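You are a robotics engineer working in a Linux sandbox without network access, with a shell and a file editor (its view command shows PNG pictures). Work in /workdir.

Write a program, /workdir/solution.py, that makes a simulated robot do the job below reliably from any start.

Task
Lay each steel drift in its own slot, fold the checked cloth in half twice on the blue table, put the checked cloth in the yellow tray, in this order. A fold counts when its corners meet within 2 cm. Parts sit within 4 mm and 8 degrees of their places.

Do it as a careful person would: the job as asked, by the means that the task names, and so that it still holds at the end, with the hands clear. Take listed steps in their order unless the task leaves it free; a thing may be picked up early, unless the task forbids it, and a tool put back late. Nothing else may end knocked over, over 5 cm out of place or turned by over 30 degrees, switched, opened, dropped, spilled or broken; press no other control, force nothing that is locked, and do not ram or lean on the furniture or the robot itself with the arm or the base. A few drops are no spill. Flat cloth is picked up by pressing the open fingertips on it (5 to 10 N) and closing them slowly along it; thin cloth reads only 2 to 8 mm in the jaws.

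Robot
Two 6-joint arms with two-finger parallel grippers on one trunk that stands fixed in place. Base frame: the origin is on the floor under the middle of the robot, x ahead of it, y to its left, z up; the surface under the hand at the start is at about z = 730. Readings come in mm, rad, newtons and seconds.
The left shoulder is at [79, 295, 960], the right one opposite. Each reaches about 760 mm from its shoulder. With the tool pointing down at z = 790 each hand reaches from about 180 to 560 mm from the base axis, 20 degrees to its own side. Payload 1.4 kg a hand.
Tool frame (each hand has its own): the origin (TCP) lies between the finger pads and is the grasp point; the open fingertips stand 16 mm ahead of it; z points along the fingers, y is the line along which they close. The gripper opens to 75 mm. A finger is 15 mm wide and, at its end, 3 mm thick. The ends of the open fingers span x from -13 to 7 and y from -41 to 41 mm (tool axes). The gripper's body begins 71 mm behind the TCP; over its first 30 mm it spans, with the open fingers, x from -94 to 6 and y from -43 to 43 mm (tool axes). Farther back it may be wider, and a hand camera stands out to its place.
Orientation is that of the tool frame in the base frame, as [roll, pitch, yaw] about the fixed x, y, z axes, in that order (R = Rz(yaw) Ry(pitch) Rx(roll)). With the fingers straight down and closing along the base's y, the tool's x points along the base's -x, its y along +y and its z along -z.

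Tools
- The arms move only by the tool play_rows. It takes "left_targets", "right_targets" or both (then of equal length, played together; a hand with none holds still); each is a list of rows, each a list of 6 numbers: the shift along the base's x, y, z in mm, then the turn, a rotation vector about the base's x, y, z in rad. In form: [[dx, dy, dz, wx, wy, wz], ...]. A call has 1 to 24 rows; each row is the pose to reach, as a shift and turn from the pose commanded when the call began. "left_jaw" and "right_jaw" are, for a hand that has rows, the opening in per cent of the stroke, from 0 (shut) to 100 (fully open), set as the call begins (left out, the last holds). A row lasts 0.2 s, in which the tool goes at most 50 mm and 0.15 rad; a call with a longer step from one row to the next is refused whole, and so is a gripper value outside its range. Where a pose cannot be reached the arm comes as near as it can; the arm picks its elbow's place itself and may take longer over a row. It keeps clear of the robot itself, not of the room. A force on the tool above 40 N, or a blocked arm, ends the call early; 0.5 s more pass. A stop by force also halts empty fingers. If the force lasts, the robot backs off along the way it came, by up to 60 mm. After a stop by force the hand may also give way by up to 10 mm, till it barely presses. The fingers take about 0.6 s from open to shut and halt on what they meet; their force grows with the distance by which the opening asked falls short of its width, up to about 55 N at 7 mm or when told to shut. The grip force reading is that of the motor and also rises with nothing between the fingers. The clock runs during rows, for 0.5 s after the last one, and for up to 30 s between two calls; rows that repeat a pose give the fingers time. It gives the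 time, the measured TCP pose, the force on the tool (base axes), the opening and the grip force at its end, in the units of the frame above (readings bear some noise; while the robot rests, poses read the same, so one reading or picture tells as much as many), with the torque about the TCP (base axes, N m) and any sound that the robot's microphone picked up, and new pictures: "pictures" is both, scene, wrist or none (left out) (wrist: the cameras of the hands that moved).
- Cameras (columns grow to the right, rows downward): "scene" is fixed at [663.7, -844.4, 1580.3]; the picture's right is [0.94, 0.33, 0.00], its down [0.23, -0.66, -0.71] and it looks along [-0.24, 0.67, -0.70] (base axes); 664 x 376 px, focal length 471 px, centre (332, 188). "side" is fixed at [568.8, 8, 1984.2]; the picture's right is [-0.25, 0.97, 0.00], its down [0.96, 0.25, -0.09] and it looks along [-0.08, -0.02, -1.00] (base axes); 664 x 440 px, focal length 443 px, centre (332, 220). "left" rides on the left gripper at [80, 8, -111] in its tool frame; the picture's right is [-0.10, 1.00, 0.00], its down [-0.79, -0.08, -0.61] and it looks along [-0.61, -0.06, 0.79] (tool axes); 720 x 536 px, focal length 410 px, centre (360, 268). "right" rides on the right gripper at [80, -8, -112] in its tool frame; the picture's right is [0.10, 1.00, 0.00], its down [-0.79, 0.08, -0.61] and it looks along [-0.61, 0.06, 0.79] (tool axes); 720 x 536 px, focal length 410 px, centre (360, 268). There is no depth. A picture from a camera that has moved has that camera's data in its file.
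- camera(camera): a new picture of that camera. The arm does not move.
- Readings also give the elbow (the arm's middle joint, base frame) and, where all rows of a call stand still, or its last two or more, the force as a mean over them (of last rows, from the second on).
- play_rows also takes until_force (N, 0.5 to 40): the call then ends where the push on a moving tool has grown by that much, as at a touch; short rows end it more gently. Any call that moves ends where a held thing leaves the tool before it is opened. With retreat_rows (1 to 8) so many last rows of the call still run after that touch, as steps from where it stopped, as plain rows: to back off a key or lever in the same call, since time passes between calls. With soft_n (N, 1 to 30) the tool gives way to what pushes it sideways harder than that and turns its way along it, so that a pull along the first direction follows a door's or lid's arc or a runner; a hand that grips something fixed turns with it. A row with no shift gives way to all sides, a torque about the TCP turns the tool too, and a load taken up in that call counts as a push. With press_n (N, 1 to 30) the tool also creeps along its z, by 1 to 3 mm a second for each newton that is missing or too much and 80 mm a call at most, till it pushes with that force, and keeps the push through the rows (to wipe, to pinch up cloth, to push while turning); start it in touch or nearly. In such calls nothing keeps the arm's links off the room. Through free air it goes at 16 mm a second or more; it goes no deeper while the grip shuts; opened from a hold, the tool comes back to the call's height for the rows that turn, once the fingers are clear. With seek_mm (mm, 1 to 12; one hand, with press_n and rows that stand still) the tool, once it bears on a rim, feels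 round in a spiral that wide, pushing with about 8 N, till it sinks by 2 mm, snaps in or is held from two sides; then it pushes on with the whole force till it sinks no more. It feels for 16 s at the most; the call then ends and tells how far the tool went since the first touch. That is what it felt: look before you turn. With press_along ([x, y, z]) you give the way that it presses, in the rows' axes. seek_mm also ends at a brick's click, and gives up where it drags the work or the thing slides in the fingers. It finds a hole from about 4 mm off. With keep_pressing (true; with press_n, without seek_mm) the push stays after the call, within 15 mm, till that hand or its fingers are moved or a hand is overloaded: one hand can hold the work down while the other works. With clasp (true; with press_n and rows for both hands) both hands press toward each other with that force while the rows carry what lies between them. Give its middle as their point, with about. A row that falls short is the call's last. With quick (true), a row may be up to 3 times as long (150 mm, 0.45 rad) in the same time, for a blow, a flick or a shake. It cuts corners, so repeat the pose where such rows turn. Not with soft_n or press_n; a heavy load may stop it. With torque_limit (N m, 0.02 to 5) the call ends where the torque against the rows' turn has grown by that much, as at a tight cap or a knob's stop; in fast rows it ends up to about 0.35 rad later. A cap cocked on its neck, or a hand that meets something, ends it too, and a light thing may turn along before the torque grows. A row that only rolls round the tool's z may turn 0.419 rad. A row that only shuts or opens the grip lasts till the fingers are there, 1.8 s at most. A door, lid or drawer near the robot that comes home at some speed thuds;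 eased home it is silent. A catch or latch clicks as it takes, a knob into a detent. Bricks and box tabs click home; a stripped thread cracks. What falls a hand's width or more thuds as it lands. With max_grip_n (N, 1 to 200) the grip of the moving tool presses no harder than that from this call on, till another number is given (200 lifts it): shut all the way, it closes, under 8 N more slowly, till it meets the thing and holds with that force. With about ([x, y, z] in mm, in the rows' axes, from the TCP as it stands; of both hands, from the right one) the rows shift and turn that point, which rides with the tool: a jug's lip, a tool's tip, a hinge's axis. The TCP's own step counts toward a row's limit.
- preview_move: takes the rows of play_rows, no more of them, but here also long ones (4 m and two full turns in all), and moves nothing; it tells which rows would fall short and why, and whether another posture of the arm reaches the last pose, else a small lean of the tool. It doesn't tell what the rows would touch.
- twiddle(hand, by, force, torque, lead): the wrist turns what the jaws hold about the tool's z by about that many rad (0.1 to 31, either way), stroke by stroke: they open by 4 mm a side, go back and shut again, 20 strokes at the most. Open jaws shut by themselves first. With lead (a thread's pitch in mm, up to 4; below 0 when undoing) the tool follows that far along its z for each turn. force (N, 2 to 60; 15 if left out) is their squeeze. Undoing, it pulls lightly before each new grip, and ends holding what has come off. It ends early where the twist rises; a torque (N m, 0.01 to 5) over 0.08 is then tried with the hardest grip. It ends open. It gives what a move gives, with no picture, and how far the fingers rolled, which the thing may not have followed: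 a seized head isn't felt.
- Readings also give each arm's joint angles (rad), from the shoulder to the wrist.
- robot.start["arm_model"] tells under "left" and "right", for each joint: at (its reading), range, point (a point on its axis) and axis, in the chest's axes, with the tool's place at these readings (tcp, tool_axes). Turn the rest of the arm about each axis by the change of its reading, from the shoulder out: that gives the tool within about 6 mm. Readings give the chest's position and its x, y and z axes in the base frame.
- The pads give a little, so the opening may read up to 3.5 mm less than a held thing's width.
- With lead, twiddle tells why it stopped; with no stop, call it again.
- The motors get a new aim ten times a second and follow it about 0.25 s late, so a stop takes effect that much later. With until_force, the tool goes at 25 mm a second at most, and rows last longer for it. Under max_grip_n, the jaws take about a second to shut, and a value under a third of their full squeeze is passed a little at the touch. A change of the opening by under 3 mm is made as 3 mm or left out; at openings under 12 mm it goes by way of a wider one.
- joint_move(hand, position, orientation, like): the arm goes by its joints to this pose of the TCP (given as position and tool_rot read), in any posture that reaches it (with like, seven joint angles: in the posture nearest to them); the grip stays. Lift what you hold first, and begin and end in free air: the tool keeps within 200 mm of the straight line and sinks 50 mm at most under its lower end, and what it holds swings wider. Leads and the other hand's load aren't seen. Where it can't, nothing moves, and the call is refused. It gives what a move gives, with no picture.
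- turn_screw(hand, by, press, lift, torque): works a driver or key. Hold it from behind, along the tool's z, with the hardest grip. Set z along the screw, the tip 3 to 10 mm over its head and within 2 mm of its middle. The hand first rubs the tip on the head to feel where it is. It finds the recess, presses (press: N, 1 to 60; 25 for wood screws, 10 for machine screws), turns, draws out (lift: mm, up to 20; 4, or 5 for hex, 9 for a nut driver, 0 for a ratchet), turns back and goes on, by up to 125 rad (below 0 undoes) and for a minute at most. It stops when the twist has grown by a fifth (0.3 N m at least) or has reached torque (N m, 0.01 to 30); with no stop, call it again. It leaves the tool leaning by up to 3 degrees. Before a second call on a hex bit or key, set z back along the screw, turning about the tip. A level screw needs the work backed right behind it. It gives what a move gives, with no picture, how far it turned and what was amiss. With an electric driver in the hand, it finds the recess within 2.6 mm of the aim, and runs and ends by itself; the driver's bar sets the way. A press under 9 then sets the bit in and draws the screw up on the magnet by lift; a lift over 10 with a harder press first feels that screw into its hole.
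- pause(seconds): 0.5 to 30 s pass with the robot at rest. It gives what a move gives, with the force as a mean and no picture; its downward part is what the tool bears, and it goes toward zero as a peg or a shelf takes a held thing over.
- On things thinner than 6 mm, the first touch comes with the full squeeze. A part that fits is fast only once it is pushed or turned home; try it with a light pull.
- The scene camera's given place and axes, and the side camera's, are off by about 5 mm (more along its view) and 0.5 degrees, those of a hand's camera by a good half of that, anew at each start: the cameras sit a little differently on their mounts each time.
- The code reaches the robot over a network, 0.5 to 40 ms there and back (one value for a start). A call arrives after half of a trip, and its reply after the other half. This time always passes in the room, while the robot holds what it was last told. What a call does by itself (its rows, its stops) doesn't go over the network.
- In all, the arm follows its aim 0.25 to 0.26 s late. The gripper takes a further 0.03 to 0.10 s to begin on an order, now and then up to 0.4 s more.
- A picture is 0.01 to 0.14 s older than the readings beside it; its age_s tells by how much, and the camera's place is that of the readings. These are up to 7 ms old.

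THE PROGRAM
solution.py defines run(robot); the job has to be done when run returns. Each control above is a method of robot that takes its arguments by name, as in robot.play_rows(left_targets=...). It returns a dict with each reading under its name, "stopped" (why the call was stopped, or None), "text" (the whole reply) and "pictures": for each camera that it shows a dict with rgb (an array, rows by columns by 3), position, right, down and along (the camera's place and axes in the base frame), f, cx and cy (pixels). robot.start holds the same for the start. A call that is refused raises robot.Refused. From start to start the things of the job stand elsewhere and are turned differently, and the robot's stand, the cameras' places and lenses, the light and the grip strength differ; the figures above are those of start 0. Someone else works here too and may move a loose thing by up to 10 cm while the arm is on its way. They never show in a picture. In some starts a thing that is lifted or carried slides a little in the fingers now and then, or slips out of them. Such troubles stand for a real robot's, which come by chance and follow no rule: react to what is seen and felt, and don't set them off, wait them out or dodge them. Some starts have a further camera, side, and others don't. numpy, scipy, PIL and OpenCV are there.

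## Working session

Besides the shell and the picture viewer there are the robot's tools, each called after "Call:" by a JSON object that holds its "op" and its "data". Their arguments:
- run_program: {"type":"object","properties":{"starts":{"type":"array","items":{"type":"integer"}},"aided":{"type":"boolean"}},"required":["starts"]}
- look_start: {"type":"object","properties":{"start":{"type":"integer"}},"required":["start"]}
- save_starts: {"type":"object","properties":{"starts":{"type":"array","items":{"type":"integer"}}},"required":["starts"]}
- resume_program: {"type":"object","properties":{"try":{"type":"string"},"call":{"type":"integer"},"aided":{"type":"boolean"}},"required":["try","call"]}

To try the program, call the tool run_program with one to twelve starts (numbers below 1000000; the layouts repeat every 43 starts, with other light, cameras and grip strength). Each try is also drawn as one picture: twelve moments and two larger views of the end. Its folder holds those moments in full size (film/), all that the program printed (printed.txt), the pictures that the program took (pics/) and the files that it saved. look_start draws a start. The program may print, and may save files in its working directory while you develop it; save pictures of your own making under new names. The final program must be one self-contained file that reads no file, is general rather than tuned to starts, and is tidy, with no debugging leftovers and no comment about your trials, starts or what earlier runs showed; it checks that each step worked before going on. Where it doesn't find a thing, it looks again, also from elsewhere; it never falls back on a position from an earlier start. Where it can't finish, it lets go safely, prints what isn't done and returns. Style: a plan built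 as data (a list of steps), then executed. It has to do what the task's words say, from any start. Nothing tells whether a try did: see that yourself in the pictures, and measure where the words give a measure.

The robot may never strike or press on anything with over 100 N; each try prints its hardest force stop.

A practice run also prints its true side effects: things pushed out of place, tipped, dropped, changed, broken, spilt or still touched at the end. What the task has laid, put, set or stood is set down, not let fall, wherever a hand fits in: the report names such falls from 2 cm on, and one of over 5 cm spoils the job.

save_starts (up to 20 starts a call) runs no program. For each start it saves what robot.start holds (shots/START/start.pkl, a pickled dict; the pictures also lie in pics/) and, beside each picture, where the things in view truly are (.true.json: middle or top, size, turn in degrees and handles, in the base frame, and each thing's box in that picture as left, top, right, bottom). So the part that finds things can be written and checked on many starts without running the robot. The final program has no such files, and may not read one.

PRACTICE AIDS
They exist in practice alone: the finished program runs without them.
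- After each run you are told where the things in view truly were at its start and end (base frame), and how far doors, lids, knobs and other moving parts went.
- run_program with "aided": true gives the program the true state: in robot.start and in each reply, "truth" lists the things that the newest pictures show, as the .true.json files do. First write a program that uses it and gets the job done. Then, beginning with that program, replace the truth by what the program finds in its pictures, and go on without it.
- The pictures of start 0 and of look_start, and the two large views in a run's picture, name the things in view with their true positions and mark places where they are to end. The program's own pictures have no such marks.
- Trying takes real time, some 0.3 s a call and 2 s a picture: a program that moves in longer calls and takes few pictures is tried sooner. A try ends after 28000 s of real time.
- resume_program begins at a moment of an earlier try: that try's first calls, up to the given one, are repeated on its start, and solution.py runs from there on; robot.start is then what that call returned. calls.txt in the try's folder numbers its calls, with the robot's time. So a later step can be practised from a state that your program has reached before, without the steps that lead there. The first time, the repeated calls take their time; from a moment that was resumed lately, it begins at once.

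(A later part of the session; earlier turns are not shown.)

```bash
cd /workdir && cat src/60_cloth.py && cat dev/rec.py dev/e31.py mk.sh
```

```text
# ---------------------------------------------------------------- the cloth

CLOTH = 317.0
TRAY, TRAY_RIM = 222.0, 30.0


def plan_colours(table, view, z=TABLE + 1):
    """The picture as a plan view, in log colours measured from those of the bare table, and where it shows anything."""
    points = PLAN_VIEW + np.float32([0, 0, z - TABLE])
    colours, shown = sample(view.log, view.project(points)), view.shows(points)
    shown &= view.pose.p[2] - z > 0.4 * norm(points - view.pose.p)
    bare = shown & (table.weight > 0)
    usual = np.percentile(warmth(colours[bare]), 50) if bare.any() else 0
    bare &= warmth(colours) <= usual + 0.3
    colours = colours - np.median(colours[bare if bare.any() else shown], 0)
    return np.moveaxis(colours * shown[..., None], 2, 0), shown & (colours.max(2) > -0.55)


def largest(mask, worth):
    count, labels = cv2.connectedComponents(mask.astype(np.uint8))
    sums = np.bincount(labels.ravel(), (worth * mask).ravel(), count)
    return (labels == sums.argmax()) & (sums.max() > 0)


def cloth_marks(table, view, z=TABLE + 1):
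    """Where a picture shows cloth colours, where red checks, and where anything but the dark hands."""
    (red, green, blue), shown = plan_colours(table, view, z)
    checks = red - green > 0.38
    bright = cv2.morphologyEx((2 * red - 2 * green + blue > 0.36).astype(np.uint8), cv2.MORPH_OPEN, disk(1))
    mask = cv2.morphologyEx((bright | checks) & table.holds(PLAN_VIEW, -5), cv2.MORPH_CLOSE, disk(5))
    mask = cv2.morphologyEx(mask, cv2.MORPH_OPEN, disk(2))
    return mask > 0, checks, shown


def cloth_mask(table, *views, z=TABLE + 1):
    """The ground that the cloth covers: some picture shows cloth there, and none shows anything else."""
    cloth, checks, shown = np.moveaxis([cloth_marks(table, view, z) for view in views], 1, 0)
    mask = cloth.any(0) & ~(shown & ~cloth).any(0)
    return largest(cv2.morphologyEx(mask.astype(np.uint8), cv2.MORPH_OPEN, disk(3)), checks.any(0))


def outline_of(mask):
    contours = cv2.findContours(mask.astype(np.uint8), cv2.RETR_EXTERNAL, cv2.CHAIN_APPROX_NONE)[0]
    return point_of(max(contours, key=len)[:, 0])


def four_corners(outline):
    """Corners of a four-sided outline: near right, far right, far left, near left."""
    box = cv2.boxPoints(cv2.minAreaRect(outline.astype(np.float32))).astype(float)
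    box = box[np.argsort(np.arctan2(*(box - box.mean(0)).T[::-1]))]
    box = np.roll(box, -unit(np.roll(box, -1, 0) - box)[:, 0].argmax(), 0)
    lines = []
    for a, b in zip(box, np.roll(box, -1, 0)):
        along = unit(b - a)
        out = np.array([along[1], -along[0]])
        t, depth = (outline - a) @ along / norm(b - a), (a - outline) @ out
        side = np.vstack([outline[(abs(t - 0.5) < 0.4) & (depth < 35)], a, b])
        vx, vy, x, y = cv2.fitLine(side.astype(np.float32), cv2.DIST_HUBER, 0, 0.01, 0.01).ravel()
        lines.append([-vy, vx, vx * y - vy * x])
    lines = np.array(lines)
    return np.array([np.linalg.solve(lines[[i - 1, i], :2], lines[[i - 1, i], 2]) for i in range(4)])


Patch = namedtuple("Patch", "centre yaw size filling")


def patch_of(mask):
    """The rectangle that a mask shows, or None; its yaw is within 45 degrees of straight ahead."""
    if mask.sum() * CELL ** 2 < 5000:
        return None
    c = four_corners(outline_of(mask))
    ahead, left = (c[1] - c[0] + c[2] - c[3]) / 2, (c[3] - c[0] + c[2] - c[1]) / 2
    yaw = heading(unit(ahead) * norm(ahead) + [left[1], -left[0]])
    return Patch(c.mean(0), yaw, np.array([norm(ahead), norm(left)]), mask.sum() * CELL ** 2 / norm(ahead) / norm(left))


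def resembles(patch, size, within):
    return bool(patch) and abs(patch.size - size).max() < within and patch.filling > 0.9


def plan_points(patch, points):
    return flat_pose(at(patch.centre, 0), patch.yaw)(np.c_[points, np.zeros(len(points))])[:, :2]


def gap_to(patch, points):
    """How far the nearest of these points lies outside the rectangle."""
    local = (np.asarray(points)[:, :2] - patch.centre) @ rot(UP * patch.yaw)[:2, :2]
    return (abs(local) - patch.size / 2).max(1).min()


def rim_of(patch):
    corners = np.array([[-1, -1], [1, -1], [1, 1], [-1, 1], [-1, -1]]) * patch.size / 2
    return plan_points(patch, np.vstack([np.linspace(a, b, 20) for a, b in zip(corners, corners[1:])]))


def tray_in(table, scene, *views):
    """The square that fits the yellow in these pictures best, or None. The scene counts least: furniture may hide the tray."""
    votes = 0.0
    for view in (scene,) + views:
        (_, green, blue), shown = plan_colours(table, view, TABLE + TRAY_RIM)
        yellow = cv2.morphologyEx((green - blue > 0.55).astype(np.uint8), cv2.MORPH_CLOSE, disk(3)) > 0
        votes = votes + np.where(yellow, *([0.5, -0.1] if view is scene else [1, -1])) * shown * table.holds(PLAN_VIEW, -20)
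    offsets, fits = np.dstack(np.meshgrid(*[np.arange(-450, 450, CELL)] * 2)), []
    for yaw in np.arange(-0.78, 0.78, 0.02):
        points = table.near_corner + [290, 200] + offsets @ rot(UP * yaw)[:2, :2].T
        score = cv2.blur(sample(np.float32(votes), cell_of(points)), (round(TRAY / CELL),) * 2)
        fits.append(Patch(points.reshape(-1, 2)[score.argmax()], yaw, np.array([TRAY, TRAY]), score.max()))
    tray = max(fits, key=lambda fit: fit.filling)
    return tray if tray.filling > 0.05 else None


import pickle, time
np.set_printoptions(suppress=True, precision=2, linewidth=200)
class Rec:
    def __init__(s, robot):
        s.r = robot; s.start = robot.start; s.Refused = robot.Refused; s.log = [('start', {}, robot.start)]; s.truth = {}; s.note(robot.start)
    def note(s, o):
        for t in o.get('truth') or []: s.truth[t['name']] = t
        s.last = o
    def __getattr__(s, name):
        def f(**k):
            o = getattr(s.r, name)(**k); s.log.append((name, k, o)); s.note(o)
            if o.get('stopped'): print('  STOP', len(s.log) - 1, o['stopped'])
            if 'out of reach' in o['text'] and 'out of reach' not in s.log[-2][2]['text']: print('  REACH', len(s.log) - 1)
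            return o
        return f
    def save(s): pickle.dump(s.log, open('log.pkl', 'wb'))
    @property
    def n(s): return len(s.log) - 1
DEG = np.array([1, 1, 1, 57.3, 57.3, 57.3])
import os
def dump_rig(rig, name='rig.pkl'):
    def enc(o):
        if isinstance(o, Pose): return ('Pose', o.p, o.R)
        if isinstance(o, (list, tuple)): return [enc(x) for x in o]
        return o
    pickle.dump([{k: enc(v) for k, v in vars(o).items()} for o in rig.arms + [rig.table]], open(name, 'wb'))
def load_rig(R, path):
    def dec(o):
        if isinstance(o, tuple): return Pose(*o[1:])
        if isinstance(o, list): return [dec(x) for x in o]
        return o
    objs = [object.__new__(c) for c in (Arm, Arm, Table)]
    for o, d in zip(objs, pickle.load(open(path, 'rb'))): vars(o).update({k: dec(v) for k, v in d.items()})
    rig = object.__new__(Rig); rig.robot = R; rig.left, rig.right = rig.arms = objs[:2]; rig.table = objs[2]; rig.pictures = {}
    return rig
def ticket(name):
    for i in range(1000):
        try: os.mkdir(f'/workdir/dev/tickets/{name}_{i}'); return i
        except FileExistsError: pass
def run(robot):
    R = Rec(robot)
    try: go(R)
    finally: R.save()
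DBG = []
def dbg(*a):
    DBG.append(' '.join(str(np.round(x, 2) if isinstance(x, (float, np.floating)) else np.round(x, 1) if isinstance(x, np.ndarray) else x) for x in (REC[0].n if REC else 0,) + a))
    open('dbg.txt', 'a').write(DBG[-1] + '\n')
REC = []
def run(robot):
    R = Rec(robot); REC.append(R)
    try: go(R)
    finally: R.save()

def truth(tag, rig, pictures='both'):
    R = REC[0]
    if not R.truth: return
    rig.stay(rig.arms, 1, pictures=pictures); t = R.truth['checked cloth']; c = np.array(t['own_corners'])
    dbg('T', tag, ' '.join(','.join(str(int(v)) for v in p) for p in np.r_[c[:1] - [0, 0, 731], c[1:] - at(c[0], 731)]), 'top', t.get('top_z'), 'pairs', int(norm(c[0] - c[3])), int(norm(c[1] - c[2])), 'all', int(norm(c[:, None] - c).max()), 'jaws', *[a.opening for a in rig.arms])
def resume(R, run, name):
    rig = load_rig(R, f'/workdir/runs/{run}/{name}.pkl'); l = [l for l in open(f'/workdir/runs/{run}/dbg.txt') if ' board ' in l][0]
    v = np.array(re.findall(r'[-\d.]+', l.split('board')[1]), float); R.truth.setdefault('x', 0)
    open('dbg.txt', 'a').write(l); return rig, Laundry(rig, flat_pose(v[:3], v[3]))
def corners(rig, N, t):
    rig.stay(rig.arms, 1, pictures='scene'); c = np.array(REC[0].truth['checked cloth']['own_corners']) - at(N, 731)
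    return (c @ rot(UP * t)).round().astype(int)
def catch_up(rig, run, first, last):
    log = pickle.load(open(f'/workdir/runs/{run}/log.pkl', 'rb'))
    for n, k, o in log[first + 1:last + 1]:
        if n != 'play_rows': continue
        for a in rig.arms:
            a.take(o)
            if a.name + '_targets' in k: a.aim = a.read if o['stopped'] or 'out of reach' in o['text'] else a.aim.moved(np.array(k[a.name + '_targets'][-1]))

def which(R, pattern):
    import glob
    for d in sorted(glob.glob(f'/workdir/runs/{pattern}')):
        log = pickle.load(open(d + '/log.pkl', 'rb'))
        if any(abs(o.get('time_s', -9) - R.start['time_s']) < .3 and norm(np.subtract(o.get('right_position', 0), R.start['right_position'])) < .6 for _, _, o in log): return d.split('/')[-1]

def truth(tag, rig, pictures='both'):
    R = REC[0]
    if not R.truth: return
    rig.stay(rig.arms, 1, pictures=pictures); t = R.truth['checked cloth']; c = np.array(t['own_corners'])
    rel = lambda v: ','.join(str(int(x)) for x in v); worst = int(norm(c[:, None] - c).max())
    if tag in ('fold1', 'hanging'): dbg('T', tag, 'L', rel(c[3] - c[0]), 'R', rel(c[2] - c[1]), 'top', int(t['top_z'] - 730), 'jaws', *[a.opening for a in rig.arms])
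    elif tag in ('fold2', 'end'): dbg('T', tag, *[rel((c[i] - c[1])[:2]) for i in (2, 3, 0)], 'ALL', worst, 'top', int(t['top_z'] - 730))
    else: dbg('t', tag, *[rel(p - [0, 0, 731]) for p in c], 'jaws', *[a.opening for a in rig.arms])
def cloth_job(rig, C, first=0, last=3):
    import traceback
    try:
        for i, (step, tag) in list(enumerate(((C.first_fold, 'fold1'), (C.second_fold, 'fold2'), (C.put_away, 'end'))))[first:last]:
            step(); rig.park(*rig.arms); truth(tag, rig); dump_rig(rig, f'rig{i + 3}.pkl')
    except Exception as e: dbg('T', 'FAILED', repr(e)); open('dbg.txt', 'a').write(traceback.format_exc())
    print(*[l for l in DBG if ' T ' in l], sep='\n')

def truth(tag, rig, pictures='both'):
    R = REC[0]
    if not R.truth: return
    rig.stay(rig.arms, 1, pictures=pictures); t = R.truth['checked cloth']; c = np.array(t['own_corners'])
    rel = lambda v: ','.join(str(int(x)) for x in v); worst = int(norm(c[:, None] - c).max())

    if tag == 'fold1': dbg('T', tag, 'L', rel(c[0] - c[3]), 'R', rel(c[1] - c[2]), 'top', int(t['top_z'] - 730))
    elif tag in ('fold2', 'end'): dbg('T', tag, *[rel(c[i] - c[3]) for i in (0, 1, 2)], 'ALL', worst, 'top', int(t['top_z'] - 730))
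    else: dbg('t', tag, *[rel(p - [0, 0, 731]) for p in c], 'jaws', *[a.opening for a in rig.arms])

def cloth_job(rig, C, first=0, last=5):
    import traceback
    try:
        for i, step in list(enumerate((C.square_up, C.first_fold, C.turn_strip, C.second_fold, C.put_away)))[first:last]:
            step(); rig.park(*rig.arms); dump_rig(rig, f'step{i + 1}.pkl'); dbg('step', i + 1, 'tray', *(C.tray or ()))
    except Exception as e: dbg('T', 'FAILED', repr(e)); open('dbg.txt', 'a').write(traceback.format_exc())
    print(*[l.replace(' T ', ' ') for l in DBG if ' T ' in l], sep=' | ')
VAR = [dict(skew=5), dict(skew=5), dict(skew=0)]
def go(R):
    rig = Rig(R); calibrate(rig); dump_rig(rig); B = Workbench(rig); B.find_board(); dbg('board', B.board.p, B.board.yaw)
    try:
        for insist in (False, True):
            for d in DRIFTS[::-1]: B.lay(d, insist)
    except Trouble as e: dbg('T', 'FAILED', e)
    rig.park(*rig.arms); dump_rig(rig, 'step0.pkl'); dbg('step', 0)
    k = ticket('x'); X.update(VAR[k % len(VAR)]); print('variant', k % len(VAR))
    cloth_job(rig, Laundry(rig, B.board))
#!/bin/bash
cd /workdir; cat src/[1-6]*.py dev/rec.py $1 > solution.py; python3 -m py_compile solution.py
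```

```bash
cd /workdir && cat src/10_geom.py src/30_arm.py
```

```text
import copy
import itertools
import re
from collections import namedtuple

import cv2
import numpy as np
from scipy.ndimage import gaussian_filter1d
from scipy.optimize import least_squares
from scipy.spatial.transform import Rotation

TABLE = 730.0
UP = np.array([0.0, 0.0, 1.0])


class Trouble(Exception):
    """A step cannot be finished."""


# ---------------------------------------------------------------- geometry

def rot(vector):
    return cv2.Rodrigues(np.asarray(vector, float))[0]


def rotvec(matrix):
    return Rotation.from_matrix(matrix).as_rotvec()


def norm(v):
    return np.linalg.norm(v, axis=-1)


def unit(v):
    return np.asarray(v, float) / (norm(v)[..., None] + 1e-12)


def heading(v):
    return np.arctan2(v[1], v[0])


def toward(angle):
    return np.array([np.cos(angle), np.sin(angle)])


def wrap(angle, period=2 * np.pi):
    return (angle + period / 2) % period - period / 2


def at(xy, z):
    return np.array([xy[0], xy[1], z], float)


class Pose:
    """A frame: origin p and axes in the columns of R."""

    def __init__(self, p, R):
        self.p, self.R = np.array(p, float), np.array(R, float)

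    def __call__(self, points):
        return np.asarray(points, float) @ self.R.T + self.p

    def __mul__(self, other):
        return Pose(self(other.p), self.R @ other.R)

    def inv(self):
        return Pose(-self.R.T @ self.p, self.R.T)

    def moved(self, step):
        """Shifted by step[:3] and turned by step[3:], both in the outer axes."""
        return Pose(self.p + step[:3], rot(step[3:]) @ self.R)

    def shifted(self, shift):
        return Pose(self.p + shift, self.R)

    def step_to(self, other):
        return np.r_[other.p - self.p, rotvec(other.R @ self.R.T)]

    @property
    def yaw(self):
        return heading(self.R[:, 0])


def flat_pose(p, yaw):
    return Pose(p, rot(UP * yaw))


# ---------------------------------------------------------------- pictures

def blur(image, sigma):
    return cv2.GaussianBlur(image, (0, 0), sigma)


def masked_blur(image, weight, sigma):
    return blur(image * weight, sigma) / (blur(weight, sigma) + 1e-4)


def disk(radius):
    return cv2.getStructuringElement(cv2.MORPH_ELLIPSE, (2 * radius + 1,) * 2)


def sample(image, uv, border=cv2.BORDER_CONSTANT):
    uv = np.asarray(uv, np.float32)
    out = cv2.remap(image, uv.reshape(len(uv), -1, 2), None, cv2.INTER_LINEAR, borderMode=border)
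    return out.reshape(uv.shape[:-1] + image.shape[2:])


def fill(mask, uv, value=1):
    """Paint the convex hull of image points."""
    hull = cv2.convexHull(np.clip(uv * 8, -3e4, 3e4).astype(np.int32).reshape(-1, 2))
    cv2.fillConvexPoly(mask, hull, value, shift=3)
    return mask


class View:
    """A picture with its pinhole camera."""

    def __init__(self, picture):
        u, _, vt = np.linalg.svd(np.array([picture[k] for k in ("right", "down", "along")], float).T)
        self.pose = Pose(picture["position"], u @ vt)
        self.f = picture["f"]
        self.centre = np.array([picture["cx"], picture["cy"]]) - 0.5
        self.rgb = np.asarray(picture["rgb"])[..., :3]
        self.log = np.log(blur(self.rgb.astype(np.float32), 0.7) + 8)
        self.hidden = self.blank()

    def blank(self):
        return np.zeros(self.rgb.shape[:2], np.uint8)

    def seen_from(self, pose):
        view = copy.copy(self)
        view.pose = pose
        return view

    def project(self, points):
        q = (np.asarray(points, float) - self.pose.p) @ self.pose.R
        return self.f * q[..., :2] / np.maximum(q[..., 2:], 5.0) + self.centre

    def hit(self, uv, z):
        """Where the rays through these pixels meet the level plane at height z."""
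        uv = np.asarray(uv, float)
        ray = np.concatenate([(uv - self.centre) / self.f, np.ones(uv.shape[:-1] + (1,))], -1) @ self.pose.R.T
        return self.pose.p + ray * (z - self.pose.p[2]) / np.minimum(ray[..., 2:], -1e-3)

    def shows(self, points, hidden=None):
        free = (self.hidden if hidden is None else hidden) == 0
        return sample(free.astype(np.float32), self.project(points)) > 0.99


# ---------------------------------------------------------------- fitting models to edges

def pieces(a, b, length):
    """The line from a to b, cut into pieces of about this length."""
    t = np.linspace(0, 1, max(1, round(norm(np.subtract(b, a)) / length)) + 1)[:, None]
    points = np.asarray(a) * (1 - t) + np.asarray(b) * t
    return np.stack([points[:-1], points[1:]], 1)


def normals(segments):
    along = unit(segments[:, 1] - segments[:, 0])
    return np.c_[-along[:, 1], along[:, 0]]


def edge_strength(view, segments, polarity, reach):
    """Contrast (0 to 1) across each segment, at half-pixel offsets along its normal."""
    offsets = np.arange(-2 * reach - 2, 2 * reach + 3) / 2
    t = np.linspace(0.1, 0.9, 7)[None, :, None]
    line = segments[:, None, 0] * (1 - t) + segments[:, None, 1] * t
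    uv = line[:, :, None] + offsets[None, None, :, None] * normals(segments)[:, None, None]
    profile = sample(view.log, uv, cv2.BORDER_REPLICATE).mean(1)
    slope = profile[:, 4:] - profile[:, :-4]
    contrast = np.sqrt((slope ** 2).mean(2))
    contrast[slope.mean(2) * polarity[:, None] < 0] = 0
    return contrast / (contrast + 0.08)


def fit_edges(view, outline, place, sigma, rounds=3, search=1.0):
    """Fit a model's edges to a picture.

    outline(x) gives the visible edge pieces and their polarity, place(x, pieces) their pixels;
    x starts at zero with standard deviations sigma. Returns x, its covariance, and the pieces
    with the contrast found on each.
    """
    rng = np.random.default_rng(0)
    sigma = np.asarray(sigma, float)
    x = np.zeros(len(sigma))
    for turn in range(rounds + 1):
        edges, polarity = outline(x * sigma)
        if len(edges) < 4:
            return x * sigma, np.diag(sigma ** 2), edges, np.zeros(len(edges))
        segments = place(x * sigma, edges)
        n = normals(segments)
        jac = np.stack([((place((x + 0.01 * e) * sigma, edges) - segments).mean(1) * n).sum(1) / 0.01
                        for e in np.eye(len(x))], 1)
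        spread = search * 0.35 ** turn if turn < rounds else 0.0
        width = spread * np.median(norm(jac))
        reach = int(np.clip(3 * spread * np.percentile(norm(jac), 90), 4, 60))
        strength = edge_strength(view, segments, polarity, reach)
        weight = np.clip(norm(segments[:, 1] - segments[:, 0]) / 14, 0, 1.5)
        rows = np.arange(len(edges))

        def index(offset):
            return np.clip(np.rint(2 * (offset + reach)).astype(int), 0, 4 * reach)

        step, cloud = np.zeros(len(x)), np.eye(len(x)) * spread ** 2
        for k in range(9 if width > 0.5 else 0):
            soft = gaussian_filter1d(strength ** 2, max(1.0, 0.5 * width * 0.7 ** k), axis=1)
            trials = step + rng.standard_normal((500 if k else 3000, len(x))) @ np.linalg.cholesky(cloud).T
            trials[0] = step
            score = soft[rows, index(trials @ jac.T)] @ weight - 0.1 * ((x + trials) ** 2).sum(1)
            best = trials[np.argsort(-score)[:25]]
            step = best[0]
            cloud = 1.3 * (best - step).T @ (best - step) / 25 + 1e-9 * np.eye(len(x))
        offsets = np.arange(-2 * reach, 2 * reach + 1) / 2
        for window in (1.5, 1.2, 1.0, 1.0):
            near = np.exp(-0.5 * ((offsets - (jac @ step)[:, None]) / window) ** 2)
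            contrast = 0.08 * strength / (1 - strength)
            peak = np.clip((contrast * near).argmax(1), 1, 4 * reach - 1)
            for _ in range(2):
                peak = np.clip(peak + np.sign(contrast[rows, peak + 1] - contrast[rows, peak - 1]).astype(int)
                               * (contrast[rows, peak] < np.maximum(contrast[rows, peak + 1], contrast[rows, peak - 1])),
                               1, 4 * reach - 1)
            a, b, c = (contrast[rows, peak + i] for i in (-1, 0, 1))
            target = offsets[peak] + 0.5 * np.clip((c - a) / (2 * np.maximum(2 * b - a - c, 1e-6)), -1, 1)
            trust = 8 * weight * strength[rows, peak] ** 2 / (1 + ((target - jac @ step) / window) ** 2) ** 2
            information = jac.T @ (jac * trust[:, None]) + np.eye(len(x))
            step = np.linalg.solve(information, jac.T @ (trust * target) - x)
        x = x + step
    found = strength[rows, index(jac @ step)]
    return x * sigma, np.linalg.inv(information) * np.outer(sigma, sigma), edges, found


# ---------------------------------------------------------------- the arms

STROKE = 75.0
TIP = np.array([0.0, 0.0, 16.0])
FINGER = np.array([[-49.3, 1.89, -34.87], [-5.2, -0.4, 15.4], [5.42, 0.43, 15.76], [6.21, 2.39, 15.83],
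                   [6.49, 7.14, -11.96], [7.23, 23.52, -52.97], [4.9, 23.6, -61.3]])
HAND = np.array([[x, y, z] for y in (-1, 1) for x, y, z in (
    (0, 42 * y, 16), (5, 55 * y, -58), (-94, 46 * y, -71), (-94, 46 * y, -110), (100, 32 * y, -100),
    (100, 32 * y, -135), (-85, 38 * y, -200), (-5, 38 * y, -200))])
JOINTS = [0, 1, 3, 4, 5, 6]
JOINT_PLAY = np.array([0.003, 0.011, 0.006, 0.004, 0.004, 0.004])
JOINT_STIFFNESS = np.array([75.0, 75.0, 75.0, 15.0, 15.0, 15.0]) * 1000


def hand_pose(p, yaw=0.0, tilt=0.0):
    """Fingers down, closing across the heading yaw, their tips swung along it by tilt."""
    return Pose(p, rot(UP * yaw) @ rot([0, -tilt, 0]) @ np.diag([-1.0, 1.0, -1.0]))


def tips_at(p, yaw=0.0, tilt=0.0):
    pose = hand_pose(p, yaw, tilt)
    return pose.shifted(-pose.R @ TIP)


def finger(side, opening):
    return (FINGER + [0, opening / 2, 0]) * [1, side, 1]


def cross_matrix(v):
    return np.array([[0, -v[2], v[1]], [v[2], 0, -v[0]], [-v[1], v[0], 0]])


class Arm:
    """One arm. Its poses are true ones, in the table's frame: the readings are corrected
    by a model of the joints' errors that is learnt from the hand camera's pictures."""

    def __init__(self, name, start):
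        self.name, self.side = name, 1 if name == "left" else -1
        model = start["arm_model"][name]
        chest = Pose(start["chest position"], np.array(start["chest axes"]).T)
        self.rest, self.limits = np.array(model["at"])[JOINTS], np.array(model["range"])[JOINTS].T
        self.points, self.axes = chest(model["point"])[JOINTS], unit(np.array(model["axis"])[JOINTS] @ chest.R.T)
        u, _, vt = np.linalg.svd(np.array(model["tool_axes"]).T)
        self.tool = chest * Pose(model["tcp"], u @ vt)
        self.fixes, self.finger_fits, self.load = [], [], 0.0
        self.learn()
        self.take(start)
        self.aim = self.read
        self.drawn_mount = self.mount = self.read.inv() * View(start["pictures"][name]).pose

    def take(self, reply):
        self.read = Pose(reply[self.name + "_position"],
                         Rotation.from_euler("xyz", reply[self.name + "_tool_rot"]).as_matrix())
        self.q = self.solve(self.read, np.array(reply[self.name + "_joint angles"])[JOINTS])[0]
        self.opening = reply[self.name + "_gripper_width"]
        self.force = np.array(reply[self.name + "_ft_force"])

    def forward(self, q):
        """The tool's pose as it would be read, and its Jacobian."""
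        link, points, axes = Pose(np.zeros(3), np.eye(3)), [], []
        for point, axis, angle in zip(self.points, self.axes, q - self.rest):
            points.append(link(point))
            axes.append(link.R @ axis)
            turn = rot(axis * angle)
            link = link * Pose(point - turn @ point, turn)
        tool = link * self.tool
        return tool, np.vstack([np.cross(axes, tool.p - points).T, np.transpose(axes)])

    def solve(self, pose, q, correct=False):
        scale = np.array([1, 1, 1, 200, 200, 200])
        for _ in range(25):
            tool, jac = self.forward(q)
            miss = (tool.moved(self.error(q)) if correct else tool).step_to(pose) * scale
            if norm(miss) < 0.03:
                break
            jac = jac * scale[:, None]
            step = np.linalg.solve(jac.T @ jac + 30 * np.eye(6), jac.T @ miss)
            q = q + step * min(1, 0.5 / abs(step).max())
            q[2] = max(q[2], 0.1)
        return q, norm(miss)

    def joints_for(self, pose, bend=0.3):
        """Joint readings that truly give this pose, or None if it is out of reach."""
        swing = heading(pose.p - self.points[0])
        twist = wrap(swing - heading(pose.R[:, 1]) + np.pi / 2)
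        guess = np.array([-self.side * swing, 0.7, 1.3, 1.1, np.pi / 2, -self.side * twist])
        q, miss = self.solve(pose, guess, True)
        inside = (q > self.limits[0] + 0.05).all() and (q < self.limits[1] - 0.05).all()
        return q if miss < 1 and inside and q[2] > bend and self.clear_of_body(self.forward(q)[0]) else None

    def clear_of_body(self, read):
        """Whether camera and gripper keep off the arm's own foot and the beam that it stands on."""
        camera = [80, 8 * self.side, -111]
        x, y, z = read([camera] + [[0, across, back] for across in (-38, 38) for back in (10, -50, -110)]).T
        beam = np.hypot(np.maximum(x - 160, 0), np.maximum(abs(z - 815) - 20, 0))
        foot = np.hypot(x - self.points[0][0], y - self.points[0][1]) - 65 + np.maximum(z - 1000, 0)
        return min(beam.min(), foot.min()) > 34

    def bend(self, q, force):
        """How much farther the soft joints must be told to go for the tool to push with this force."""
        return self.forward(q)[1][:3].T @ (force + UP * self.load) / JOINT_STIFFNESS

    def error_terms(self, q):
        """Unit causes of error: those that hold everywhere, and those near this posture only."""
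        tool, jac = self.forward(q)
        frame = np.eye(6)
        frame[:3, 3:] = -cross_matrix(tool.p - [500, 0, TABLE])
        growth = np.r_[tool.p - [500, 0, TABLE], 0, 0, 0][:, None]
        return np.hstack([0.04 * jac, 0.04 * jac * jac[2] / 500, frame * [12, 12, 3, 0.006, 0.006, 0.012],
                          0.01 * growth, np.kron(np.diag([2, 0.006]), tool.R)]), 0.003 * jac

    @staticmethod
    def nearness(a, b):
        return np.exp(-((a[:, None] - b[None]) ** 2).sum(2) / 0.6)

    def learn(self):
        """Fit the errors to the pictures so far, as a Gaussian process."""
        fixes = self.fixes[:8] + self.fixes[8:][-24:]
        self.known = np.array([q for q, _, _ in fixes]).reshape(-1, 6)
        self.wide, self.near = np.zeros((0, 25)), np.zeros((0, 6))
        errors, noise = np.zeros((len(fixes), 6)), np.zeros((6 * len(fixes),) * 2)
        for i, (q, camera, covariance) in enumerate(fixes):
            wide, near = self.error_terms(q)
            self.wide, self.near = np.vstack([self.wide, wide]), np.vstack([self.near, near])
            tool = camera * self.mount.inv()
            errors[i] = self.forward(q)[0].step_to(tool)
            lever = np.eye(6)
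            lever[:3, 3:] = -cross_matrix(tool.p - camera.p)
            noise[6 * i:6 * i + 6, 6 * i:6 * i + 6] = (4 * lever @ covariance @ lever.T
                                                       + np.diag([0.4] * 3 + [0.0015] * 3) ** 2)
        local = np.kron(self.nearness(self.known, self.known), np.ones((6, 6))) * (self.near @ self.near.T)
        self.weights = np.linalg.solve(self.wide @ self.wide.T + local + noise, errors.ravel())

    def error(self, q):
        wide, near = self.error_terms(q)
        local = np.repeat(self.nearness(q[None], self.known)[0], 6) * self.weights
        return wide @ (self.wide.T @ self.weights) + near @ (self.near.T @ local)

    @property
    def pose(self):
        return self.read.moved(self.error(self.q))

    def view(self, picture):
        """This hand's picture, with the gripper marked as hidden."""
        view = View(picture).seen_from(self.mount)
        for side in (-1, 1):
            fill(view.hidden, view.project(np.vstack([finger(side, self.opening),
                                                      [[-45, side * (self.opening / 2 + 30), -62]]])))
        fill(view.hidden, view.project([[x, y, z] for x, z in ((7, -66), (-60, -37), (7, -100))
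                                        for y in (-75, 75)]))
        view.hidden = cv2.dilate(view.hidden, disk(4))
        return view.seen_from(self.pose * self.mount)

    def find_mount(self, view):
        """Find how the camera sits on the hand, from the outline of the open fingers."""
        edges, polarity = [], []
        for side in (-1, 1):
            corners = finger(side, self.opening)
            for a, b, count in zip(corners, corners[1:], (4, 1, 1, 3, 4)):
                edges += list(pieces(a, b, norm(b - a) / count))
                polarity += [-side] * count
        edges = np.array(edges)

        def mount(x):
            return self.drawn_mount * Pose(x[:3], rot(x[3:]))

        step, _, _, found = fit_edges(view, lambda x: (edges, np.array(polarity)),
                                      lambda x, e: view.seen_from(mount(x)).project(e),
                                      [2.5, 2.5, 6] + [0.005] * 3)
        if np.percentile(found, 25) > 0.4:
            self.finger_fits.append(step)
            self.mount = mount(np.median(self.finger_fits, axis=0))


class Rig:
    """The robot: moves its arms in true coordinates and takes located pictures."""

    def __init__(self, robot):
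        self.robot = robot
        self.left, self.right = self.arms = [Arm(name, robot.start) for name in ("left", "right")]
        self.table, self.pictures = None, {}

    def play(self, paths, jaw=None, **options):
        """Play poses (as read) for each arm, leaving out any that it falls short of. Returns why it stopped, or None."""
        count = max(len(path) for path in paths.values())
        queue = [{arm: path[min(i, len(path) - 1)] for arm, path in paths.items()} for i in range(count)]
        while queue:
            steps = {arm: arm.aim.step_to(pose) for arm, pose in queue[0].items()}
            longest = max(max(norm(step[:3]) / 48, norm(step[3:]) / 0.145) for step in steps.values())
            parts = int(longest / (3 if options.get("quick") else 1)) + 1
            rows = [{arm: arm.aim.moved(step * k / parts) for arm, step in steps.items()} for k in range(1, parts)]
            bridge = len(rows)
            rows = (rows + queue)[:24]
            call = {}
            for arm in paths:
                call[arm.name + "_targets"] = [arm.aim.step_to(row[arm]).tolist() for row in rows]
                arm.aim = rows[-1][arm]
                if jaw is not None:
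                    call[arm.name + "_jaw"] = float(np.clip(100 * jaw / STROKE, 0, 100))
            reply = self.robot.play_rows(**call, **options)
            self.pictures = reply["pictures"]
            short = re.search(r"out of reach.*?row (\d+)", reply["text"])
            for arm in self.arms:
                arm.take(reply)
                if arm in paths and (reply["stopped"] or short):
                    arm.aim = arm.read
            if reply["stopped"]:
                return reply["stopped"]
            queue = queue[max((int(short[1]) if short else len(rows)) - bridge, 1):]
        return None

    def move(self, goals, pace=35.0, hold=0, force=0.0, **options):
        """Take each arm through its list of true poses, all in step, at pace mm a row, pushing with force."""
        stops = {}
        for arm, poses in goals.items():
            joints = [arm.joints_for(pose, 0.15) for pose in poses]
            if any(q is None for q in joints):
                raise Trouble(f"a pose is out of the {arm.name} arm's reach")
            stops[arm] = [arm.solve(arm.aim, arm.q)[0]]
            lag = stops[arm][0] - arm.q - arm.bend(arm.q, force)
            for before, q in zip([arm.q] + joints, joints):
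                way = np.sign(q - before)
                keep = (abs(q - before) < 0.0015) | ((abs(q - before) < 0.05) & (lag * way > JOINT_PLAY))
                lag = np.where(keep, lag, way * JOINT_PLAY)
                stops[arm].append(q + lag + arm.bend(q, force))
        paths = {arm: [] for arm in goals}
        for leg in range(len(stops[arm]) - 1):
            def between(arm, t):
                return arm.forward(stops[arm][leg] * (1 - t) + stops[arm][leg + 1] * t)[0]

            count = 1
            for arm in goals:
                poses = [between(arm, t) for t in np.linspace(0, 1, 5)]
                steps = np.array([a.step_to(b) for a, b in zip(poses, poses[1:])])
                count = max(count, 4 * norm(steps[:, :3]).max() / pace, 4 * norm(steps[:, 3:]).max() / max(0.13, pace / 380))
            for arm in goals:
                paths[arm] += [between(arm, t) for t in np.linspace(0, 1, int(np.ceil(count)) + 1)[1:]]
        return self.play({arm: path + path[-1:] * hold for arm, path in paths.items()}, **options)

    def press(self, goals, force, rows=4, **options):
        """Push at these poses with this force: a vector, or one for each arm."""
        paths, forces = {}, force if isinstance(force, dict) else dict.fromkeys(goals, force)
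        for arm, pose in goals.items():
            force = forces[arm]
            q = arm.joints_for(pose, 0.15)
            if q is None:
                raise Trouble(f"a pose is out of the {arm.name} arm's reach")
            friction = JOINT_PLAY * np.clip((arm.bend(q, force) - arm.bend(q, 0)) / 0.01, -1, 1)
            start, end = arm.solve(arm.aim, arm.q)[0], q + arm.bend(q, force) + friction
            paths[arm] = [arm.forward(start + (end - start) * t)[0] for t in np.arange(1, rows + 1) / rows]
        return self.play({arm: path + path[-1:] for arm, path in paths.items()}, **options)

    def overhang(self, pose):
        """How far the hand at this pose is too near the far wall and the left one."""
        return np.maximum(pose(HAND)[:, :2].max(0) - self.table.far_corner + [22, 18], 0)

    def reaches(self, arm, *poses, bend=0.55):
        return all(not self.overhang(pose).any() and arm.joints_for(pose, bend) is not None for pose in poses)

    def way(self, arm, start, goal):
        """Poses from start to goal that keep the fingers near the straight line and the hand off the walls."""
        a, b = arm.solve(start, arm.q, True)[0], arm.joints_for(goal, 0.15)
        if b is None:
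            raise Trouble(f"a pose is out of the {arm.name} arm's reach")
        poses = []
        for t in np.linspace(0, 1, int(max(norm(goal.p - start.p) / 60, abs(b - a).max() / 0.35)) + 2)[1:-1]:
            q = a + (b - a) * t
            swung = arm.forward(q)[0].moved(arm.error(q))
            straight = Pose(start.p + (goal.p - start.p) * t, swung.R)
            choices = [straight, Pose(at(swung.p, straight.p[2]), swung.R)]
            choices += [straight.shifted([out, 0, 0]) for out in (20, 40, 60, 90)]
            choices = [pose.shifted(-at(self.overhang(pose), 0)) for pose in choices]
            poses += [pose for pose in choices if arm.joints_for(pose, 0.2) is not None][:1]
        return poses + [goal]

    def travel(self, arm, *stops, **options):
        poses = [arm.pose]
        for stop in stops:
            poses += self.way(arm, poses[-1], stop)
        return self.move({arm: poses[1:]}, **options)

    def settle(self, goals, within=1.0, tries=3):
        """Work against the joints' friction till each arm is at its goal."""
        for _ in range(tries):
            misses = {arm: arm.pose.step_to(goal) for arm, goal in goals.items()}
            off = {arm: [goals[arm]] for arm, miss in misses.items()
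                   if norm(miss[:3]) > within or norm(miss[3:]) > 0.01 * within}
            if not off:
                return
            self.move(off, hold=1)

    def stay(self, arms, rows, **options):
        return self.play({arm: [arm.aim] * rows for arm in arms}, **options)

    def put_down(self, arm):
        """Lower whatever this hand holds till it rests, let go and rise."""
        if 1 < arm.opening < 25:
            depth = max(arm.pose(TIP)[2] - TABLE - 2, 1)
            self.play({arm: [arm.aim.shifted(-UP * down) for down in np.linspace(0, depth, int(depth / 10) + 2)[1:]]},
                      until_force=12)
            arm.load = 0.0
            self.stay([arm], 4, jaw=35)
            self.play({arm: [arm.aim.shifted(UP * rise) for rise in (15, 35, 60)]})

    def park(self, *arms):
        self.move({arm: [hand_pose([250, arm.side * 340, 930])] for arm in arms})

    def scene(self):
        view = View(self.robot.camera(camera="scene")["pictures"]["scene"])
        return view.seen_from(self.table.eye) if self.table else view

    def snap(self, arm):
        self.stay([arm], 1, pictures="wrist")
        return arm.view(self.pictures[arm.name])

    def look(self, arm):
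        """A picture of this hand's camera, located against the table where that shows."""
        view = self.snap(arm)
        if arm.opening > 70 and len(arm.finger_fits) < 5:
            arm.find_mount(view)
            view = arm.view(self.pictures[arm.name])
        return self.place(arm, arm.q, view)

    def look_at(self, arm, target, focus, yaws=(0.0, -0.5, 0.5, -1.0, 1.0)):
        """Look with the target at the point focus of the tool's frame. None if no such pose is in reach."""
        for tilts in ((0.1, 0.0, 0.2, -0.1), (0.3, -0.2, 0.4, -0.3, 0.5)):
            for yaw in yaws:
                for tilt in tilts:
                    pose = hand_pose(target, yaw, tilt)
                    pose = pose.shifted(-pose.R @ focus)
                    if self.reaches(arm, pose):
                        self.travel(arm, pose, jaw=STROKE)
                        return self.look(arm)
        return None

    def place(self, arm, q, view):
        rough = len(arm.fixes) < 3
        fix = self.table.locate(view, [30] * 3 + [0.08] * 3 if rough else [6] * 3 + [0.02] * 3)
        if rough and fix and fix.agreement < 0.9:
            fix = self.table.locate(view.seen_from(fix.pose), [30] * 3 + [0.08] * 3)
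        view.fix = fix if fix and fix.agreement > 0.82 else None
        if view.fix:
            arm.fixes.append((q, fix.pose, fix.covariance))
            arm.learn()
            view.pose = arm.forward(q)[0].moved(arm.error(q)) * arm.mount
        return view
```

```bash
cd /workdir && cat dev/old_fold_v5.py | sed -n 1,400p | grep -n "" | sed -n 60,220p; for r in 074 089 090; do for d in runs/${r}_start*; do echo $d $(grep -E " T (scoop|fold1)| step " $d/dbg.txt | head -8 | cut -c1-70 | tr '\n' '|'); done; done
```

```text
60:        return cloth
61:
62:    def find_tray(self):
63:        rough = patch_of(tray_mask(self.table, *self.views()))
64:        self.tray = patch_of(tray_mask(self.table, *self.views((self.rig.right, rough.centre))))
65:        dbg('tray', *rough, '|', *self.tray)
66:
67:    def poses(self, tracks, along, height, lean=0.0, level=False):
68:        """Each hand on its track, swung as little as its reach asks."""
69:        poses = {}
70:        for arm, track in tracks.items():
71:            choices = (track.hand(arm, along, height, lean, swing, level) for swing in sorted(np.arange(-6, 17) / 20, key=abs))
72:            poses[arm] = next((pose for pose in choices if self.rig.reaches(arm, pose)), None)
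73:            if poses[arm] is None:
74:                raise Trouble(f"the cloth is out of the {arm.name} arm's reach")
75:        return poses
76:
77:    def go(self, tracks, *rows, pace=15, **options):
78:        stops = [self.poses(tracks, *row) for row in rows]
79:        return self.rig.move({arm: [stop[arm] for stop in stops] for arm in tracks}, pace=pace, **options)
80:
81:    def corner(self, view, track, side, inset, depth=75):
82:        """The track moved so as to enter square to the hem, inset from the corner that a picture shows
83:        on its left (side 1) or right; None if it shows no such corner."""
84:        cloth, _, shown = cloth_marks(self.table, view, TABLE + 2)
85:        votes = (shown * (2.0 * cloth - 1)).astype(np.float32)
86:        along, aside = np.meshgrid(np.arange(depth, -50, -1.0), np.arange(-110, 50.0), indexing="ij")
87:        fits = []
88:        for turn in np.arange(-0.3, 0.31, 0.015):
89:            frame = track.moved(0, side * inset, turn)
90:            grid = sample(votes, cell_of(frame.point(along[..., None], side * aside[..., None])))
91:            errors = np.maximum(grid, 0).sum() - grid.cumsum(0).cumsum(1)
92:            best = np.unravel_index(errors.argmin(), errors.shape)
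93:            margin = min(errors[(abs(offset - offset[best]) > 6)].min() for offset in (along, aside)) - errors[best]
94:            fits.append((errors[best], margin, frame.moved(along[best] - 0.5, side * (aside[best] + 0.5 - inset))))
95:        errors, margin, found = min(fits, key=lambda fit: fit[0])
96:        dbg('corner', errors, margin, found.start - track.start, found.way - track.way)
97:        return found
98:
99:    def hover(self, tracks, along, lean, opening=SPAN):
100:        """Open the hands above their tracks."""
101:        rig = self.rig
102:        for arm, pose in self.poses(tracks, along, 70, lean, True).items():
103:            rig.travel(arm, pose, jaw=opening, max_grip_n=200)
104:
105:    def scoop(self, tracks, span, thick, force=9, soft=0, gap=8):
106:        """Take the hem where each track starts: one finger scrapes along the table while the other draws the cloth up.
107:        Returns the tracks, starting at the closed fingers."""
108:        rig, arms, middle, height, lean = self.rig, list(tracks), span / 2 - gap, (1 + thick / 2 if gap > 0 else 3), thick / span
109:        goals, above = (self.poses(tracks, middle, height + rise, lean, True) for rise in (0, 12))
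110:        self.go(tracks, (middle, height + 30, lean, True), (middle, height + 12, lean, True), pace=20, hold=1, jaw=span)
111:        rig.settle(above, 1.5, 2)
112:        rig.press(goals, -force * UP, rows=5, pictures='wrist')
113:        rig.stay(arms, 12 if soft else 6, jaw=0, max_grip_n=7 if soft else 60, pictures='wrist')
114:        j = [arm.opening for arm in arms]
115:        rig.press({arm: Pose(at(arm.pose.p, goal.p[2]), goal.R) for arm, goal in goals.items()}, -UP)
116:        rig.stay(arms, 3)
117:        rig.stay(arms, 3, jaw=0, max_grip_n=60, pictures='wrist')
118:        held = {arm: track._replace(start=arm.pose(TIP)[:2]) for arm, track in tracks.items()}
119:        self.go(held, (4, 25, lean), pace=12, pictures='wrist')
120:        dbg('T scoop', *j, 'jaws', *[arm.opening for arm in arms])
121:        dbg('at', *[(held[a].start - t.start) @ toward(t.way) for a, t in tracks.items()])
122:        return held
123:
124:    def release(self, tracks, along, height, opening, low):
125:        """Let go, then stroke forward over the hem so that it unrolls."""
126:        self.rig.settle(self.poses(tracks, along, height), 1.5, 2)
127:        truth('landed', self.rig)
128:        self.rig.stay(list(tracks), 5, jaw=opening)
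129:        truth('opened', self.rig)
130:        self.go(tracks, (along - 5, low), (-opening / 2 - 5, low), (-opening / 2 - 5, 70), pace=12)
131:
132:    def fold(self, edge, width, short, low, *grip):
133:        rig = self.rig
134:        tracks = {arm: edge.moved(0, arm.side * (width / 2 - INSET)) for arm in rig.arms}
135:        self.hover(tracks, 0, 0.0)
136:        seen = {arm: self.corner(rig.look(arm), track, arm.side, INSET)._replace(way=track.way) for arm, track in tracks.items()}
137:        dbg('near', *[seen[a].start - tracks[a].start for a in rig.arms], norm(seen[rig.left].start - seen[rig.right].start))
138:        held = self.scoop(seen, *grip)
139:        left, right = (held[arm].start for arm in rig.arms)
140:        half, edge = norm(left - right) / 2 + 2, edge._replace(start=(left + right) / 2)
141:        back = min((max(self.table.near_corner[0] + 40, 290) - min(left[0], right[0])) / np.cos(edge.way), 15)
142:        held = {arm: edge.moved(0, arm.side * half) for arm in rig.arms}
143:        self.go(held, (back / 2, 95), (back, X['high']), hold=1)
144:        truth('high', rig)
145:        hem = edge.moved(back + X['pulled'], 0, np.pi)
146:        bed = {arm: hem.moved(0, -arm.side * half) for arm in rig.arms}
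147:        self.go(bed, (135, 125), (105, 90), hold=1)
148:        truth('spread', rig)
149:        seen = {arm: self.corner(rig.snap(arm), track, -arm.side, INSET, 60) for arm, track in bed.items()}
150:        dbg('bottom', *[seen[a].start - bed[a].start for a in rig.arms], norm(seen[rig.left].start - seen[rig.right].start), 2 * half)
151:        left, right = (seen[arm].start for arm in rig.arms)
152:        hem = Track((left + right) / 2, heading(left - right) + np.pi / 2, edge.tilt)
153:        bed = {arm: hem.moved(0, -arm.side * half) for arm in rig.arms}
154:        self.go(bed, (short + 30, 55), (short + 5, 25), (short, low + 6), pace=12, hold=1)
155:        self.release(bed, short, low + 6, X['W1'], low)
156:        return hem
157:
158:    def first_fold(self):
159:        hem = self.fold(side_track(self.find(False), 0), CLOTH, X['s1'], 8, SPAN, 1, 9, X['soft1'])
160:        truth('fold1', self.rig)
161:        self.turn_strip(hem.moved(CLOTH / 4, 0, np.pi))
162:
163:    def turn_strip(self, middle):
164:        """Slide the folded cloth round under the fingertips, till one of its ends faces the robot."""
165:        rig = self.rig
166:        goal = np.array([max(self.table.near_corner[0] + 195, 460), -20])
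167:        steps = []
168:        for t in np.linspace(0, 1, 7):
169:            centre = middle.start + (goal - middle.start) * [np.sin(t * np.pi / 2), t ** 2]
170:            across = Track(centre, wrap(middle.way) * (1 - t) + X['turn'] * t)
171:            steps.append({rig.left: across._replace(tilt=0.3 * t).moved(0, 110 + 3 * t),
172:                          rig.right: across.moved(0, -110 - 3 * t, -np.pi / 2)})
173:        self.go(steps[0], (0, 70), (0, 25), pace=25, jaw=0, max_grip_n=10)
174:        rig.settle(self.poses(steps[0], 0, 15), 2, 1)
175:        rig.press(self.poses(steps[0], 0, 3), -X['drag'] * UP)
176:        stops = [self.poses(step, 0, 3) for step in steps[1:]]
177:        rig.move({arm: [stop[arm] for stop in stops] for arm in rig.arms}, pace=10, hold=2, force=-X['drag'] * UP, pictures='both')
178:        here = {arm: track._replace(start=arm.pose(TIP)[:2]) for arm, track in steps[-1].items()}
179:        dbg('lag', *[here[a].start - steps[-1][a].start for a in rig.arms])
180:        rig.press(self.poses(here, 0, 3), -X['drag'] * UP)
181:        self.go(here, (0, 20), (0, 90), pace=15)
182:
183:    def second_fold(self):
184:        strip = self.find(False)
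185:        self.fold(side_track(strip, 0, 0, X['tilt']), strip.size[1], X['s2'], X['low2'], X['W2'], X['t2'], X['F2'], X['soft2'], X['gap2'])
186:
187:    def put_away(self):
188:        pass
runs/074_start12 169 T scoop 2.4 24.0 jaws 1.8 1.8|183 T fold1 L 14,-6,18 R 12,22,10 top 25|192 T fold1 L 10,11,18 R -13,21,10 top 23|207 T scoop 8.1 14.7 jaws 1.8 2.1|
runs/074_start14 177 T scoop 3.0 2.4 jaws 2.4 2.1|190 T fold1 L -1,-7,2 R -8,3,2 top 16|198 T fold1 L 6,-5,2 R -6,-4,2 top 15|213 T scoop 5.1 12.9 jaws 2.1 2.4|
runs/074_start15 172 T scoop 2.9 2.9 jaws 2.2 2.2|184 T fold1 L -1,-2,2 R 1,2,3 top 8|193 T fold1 L -1,1,2 R -2,1,3 top 8|208 T scoop 2.9 16.2 jaws 2.4 10.4|
runs/074_start20 186 T scoop 2.9 2.9 jaws 2.2 2.2|198 T fold1 L 0,-8,2 R -2,3,3 top 7|207 T fold1 L 7,-4,2 R -3,0,3 top 7|221 T scoop 9.4 14.0 jaws 2.2 2.9|
runs/074_start3 193 T scoop 3.1 2.8 jaws 2.2 2.2|205 T fold1 L 1,-5,2 R -2,4,4 top 8|213 T fold1 L 5,-2,2 R -4,0,4 top 8|228 T scoop 3.1 14.9 jaws 2.2 1.9|
runs/074_start33 249 T scoop 3.1 2.9 jaws 2.6 2.3|263 T fold1 L -1,1,1 R 2,4,6 top 7|272 T fold1 L -2,-1,1 R -3,2,6 top 7|287 T scoop 2.6 11.4 jaws 1.8 2.3|
runs/089_start12 174 step 0|
runs/089_start15 157 step 0|177 step 1 tray [ 446.3 -450.3] -0.07 [219.1 220.7] 1.02|192 T scoop 42 38 jaws 2.2 2.4 behind 0.0 0.0|206 T fold1 L -3,-11,2 R -5,6,8 top 12|207 step 2 tray [ 446.3 -450.3] -0.07 [219.1 220.7] 1.02|220 T fold1 L 8,-6,2 R -7,-3,8 top 12|221 step 3 tray [ 446.3 -450.3] -0.07 [219.1 220.7] 1.02|236 T scoop 47 48 jaws 6.2 4.6 behind 0.0 0.0|
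runs/089_start16 150 step 0|169 step 1 tray [ 611.6 -322. ] -0.0 [215.3 216. ] 1.01|182 T scoop 38 36 jaws 2.4 2.2 behind 0.0 0.0|196 T fold1 L 11,-19,0 R -34,-3,19 top 20|197 step 2 tray [ 611.6 -322. ] -0.0 [215.3 216. ] 1.01|206 T fold1 L 22,2,0 R -17,-30,19 top 20|207 step 3 tray [ 611.6 -322. ] -0.0 [215.3 216. ] 1.01|222 T scoop 49 51 jaws 9.0 5.8 behind 0.0 0.0|
runs/089_start23 163 step 0|
runs/089_start33 143 step 0|
runs/089_start37 199 step 0|
runs/090_start12 151 step 0|170 step 1 tray [ 553.2 -374.4] -0.04 [222. 222.] 1.24|183 T scoop 37 37 jaws 2.4 2.1 behind 0.0 0.0|197 T fold1 L 5,-33,20 R -66,-7,3 top 34|198 step 2 tray [ 553.2 -374.4] -0.04 [222. 222.] 1.24|208 T fold1 L 14,-26,34 R -22,-63,3 top 35|209 step 3 tray [ 553.2 -374.4] -0.04 [222. 222.] 1.24|232 T scoop 46 56 jaws 1.8 3.9 behind 0.0 0.0|
runs/090_start15 156 step 0|176 step 1 tray [ 444.3 -450. ] -0.06 [222. 222.] 1.42|191 T scoop 41 39 jaws 2.2 2.1 behind 0.0 0.0|204 T fold1 L -67,-1,3 R -75,5,9 top 16|205 step 2 tray [ 444.3 -450. ] -0.06 [222. 222.] 1.42|217 T fold1 L -17,-67,3 R -25,-69,10 top 17|218 step 3 tray [ 444.3 -450. ] -0.06 [222. 222.] 1.42|233 T scoop 48 49 jaws 2.2 4.2 behind 0.0 0.0|
runs/090_start16 144 step 0|163 step 1 tray [ 608. -322.] 0.0 [222. 222.] 1.39|176 T scoop 36 35 jaws 2.2 2.8 behind 0.0 0.0|190 T fold1 L -37,-13,7 R -72,-4,13 top 26|191 step 2 tray [ 608. -322.] 0.0 [222. 222.] 1.39|200 T fold1 L -8,-40,8 R -35,-66,15 top 25|201 step 3 tray [ 608. -322.] 0.0 [222. 222.] 1.39|216 T scoop 48 52 jaws 4.6 3.5 behind 0.0 0.0|
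runs/090_start23 139 step 0|149 step 1 tray [ 382.3 -454.7] -0.02 [222. 222.] 1.13|162 T scoop 38 36 jaws 2.0 2.6 behind 0.0 0.0|176 T fold1 L 24,-19,12 R -14,0,2 top 22|177 step 2 tray [ 382.3 -454.7] -0.02 [222. 222.] 1.13|187 T fold1 L 29,18,12 R -5,-10,2 top 22|188 step 3 tray [ 382.3 -454.7] -0.02 [222. 222.] 1.13|203 T scoop 50 51 jaws 3.2 2.6 behind 0.0 0.0|
runs/090_start33 157 step 0|167 step 1 tray [ 473.2 -299.9] 0.06 [222. 222.] 1.32|180 T scoop 35 38 jaws 2.1 2.3 behind 0.0 0.0|192 T fold1 L -34,-14,6 R -40,-4,6 top 19|193 step 2 tray [ 473.2 -299.9] 0.06 [222. 222.] 1.32|203 T fold1 L 1,-38,4 R -13,-38,6 top 17|204 step 3 tray [ 473.2 -299.9] 0.06 [222. 222.] 1.32|219 T scoop 51 52 jaws 12.2 3.4 behind 0.0 0.0|
runs/090_start37 180 step 0|199 step 1 tray [ 474. -345.] 0.1 [222. 222.] 1.09|213 T scoop 40 36 jaws 2.2 2.5 behind 0.0 0.0|227 T fold1 L 1,-10,3 R -18,5,18 top 19|228 step 2 tray [ 474. -345.] 0.1 [222. 222.] 1.09|238 T fold1 L 7,-4,2 R -12,-15,17 top 18|239 step 3 tray [ 474. -345.] 0.1 [222. 222.] 1.09|254 T scoop 49 50 jaws 6.4 2.8 behind 0.0 0.0|
```

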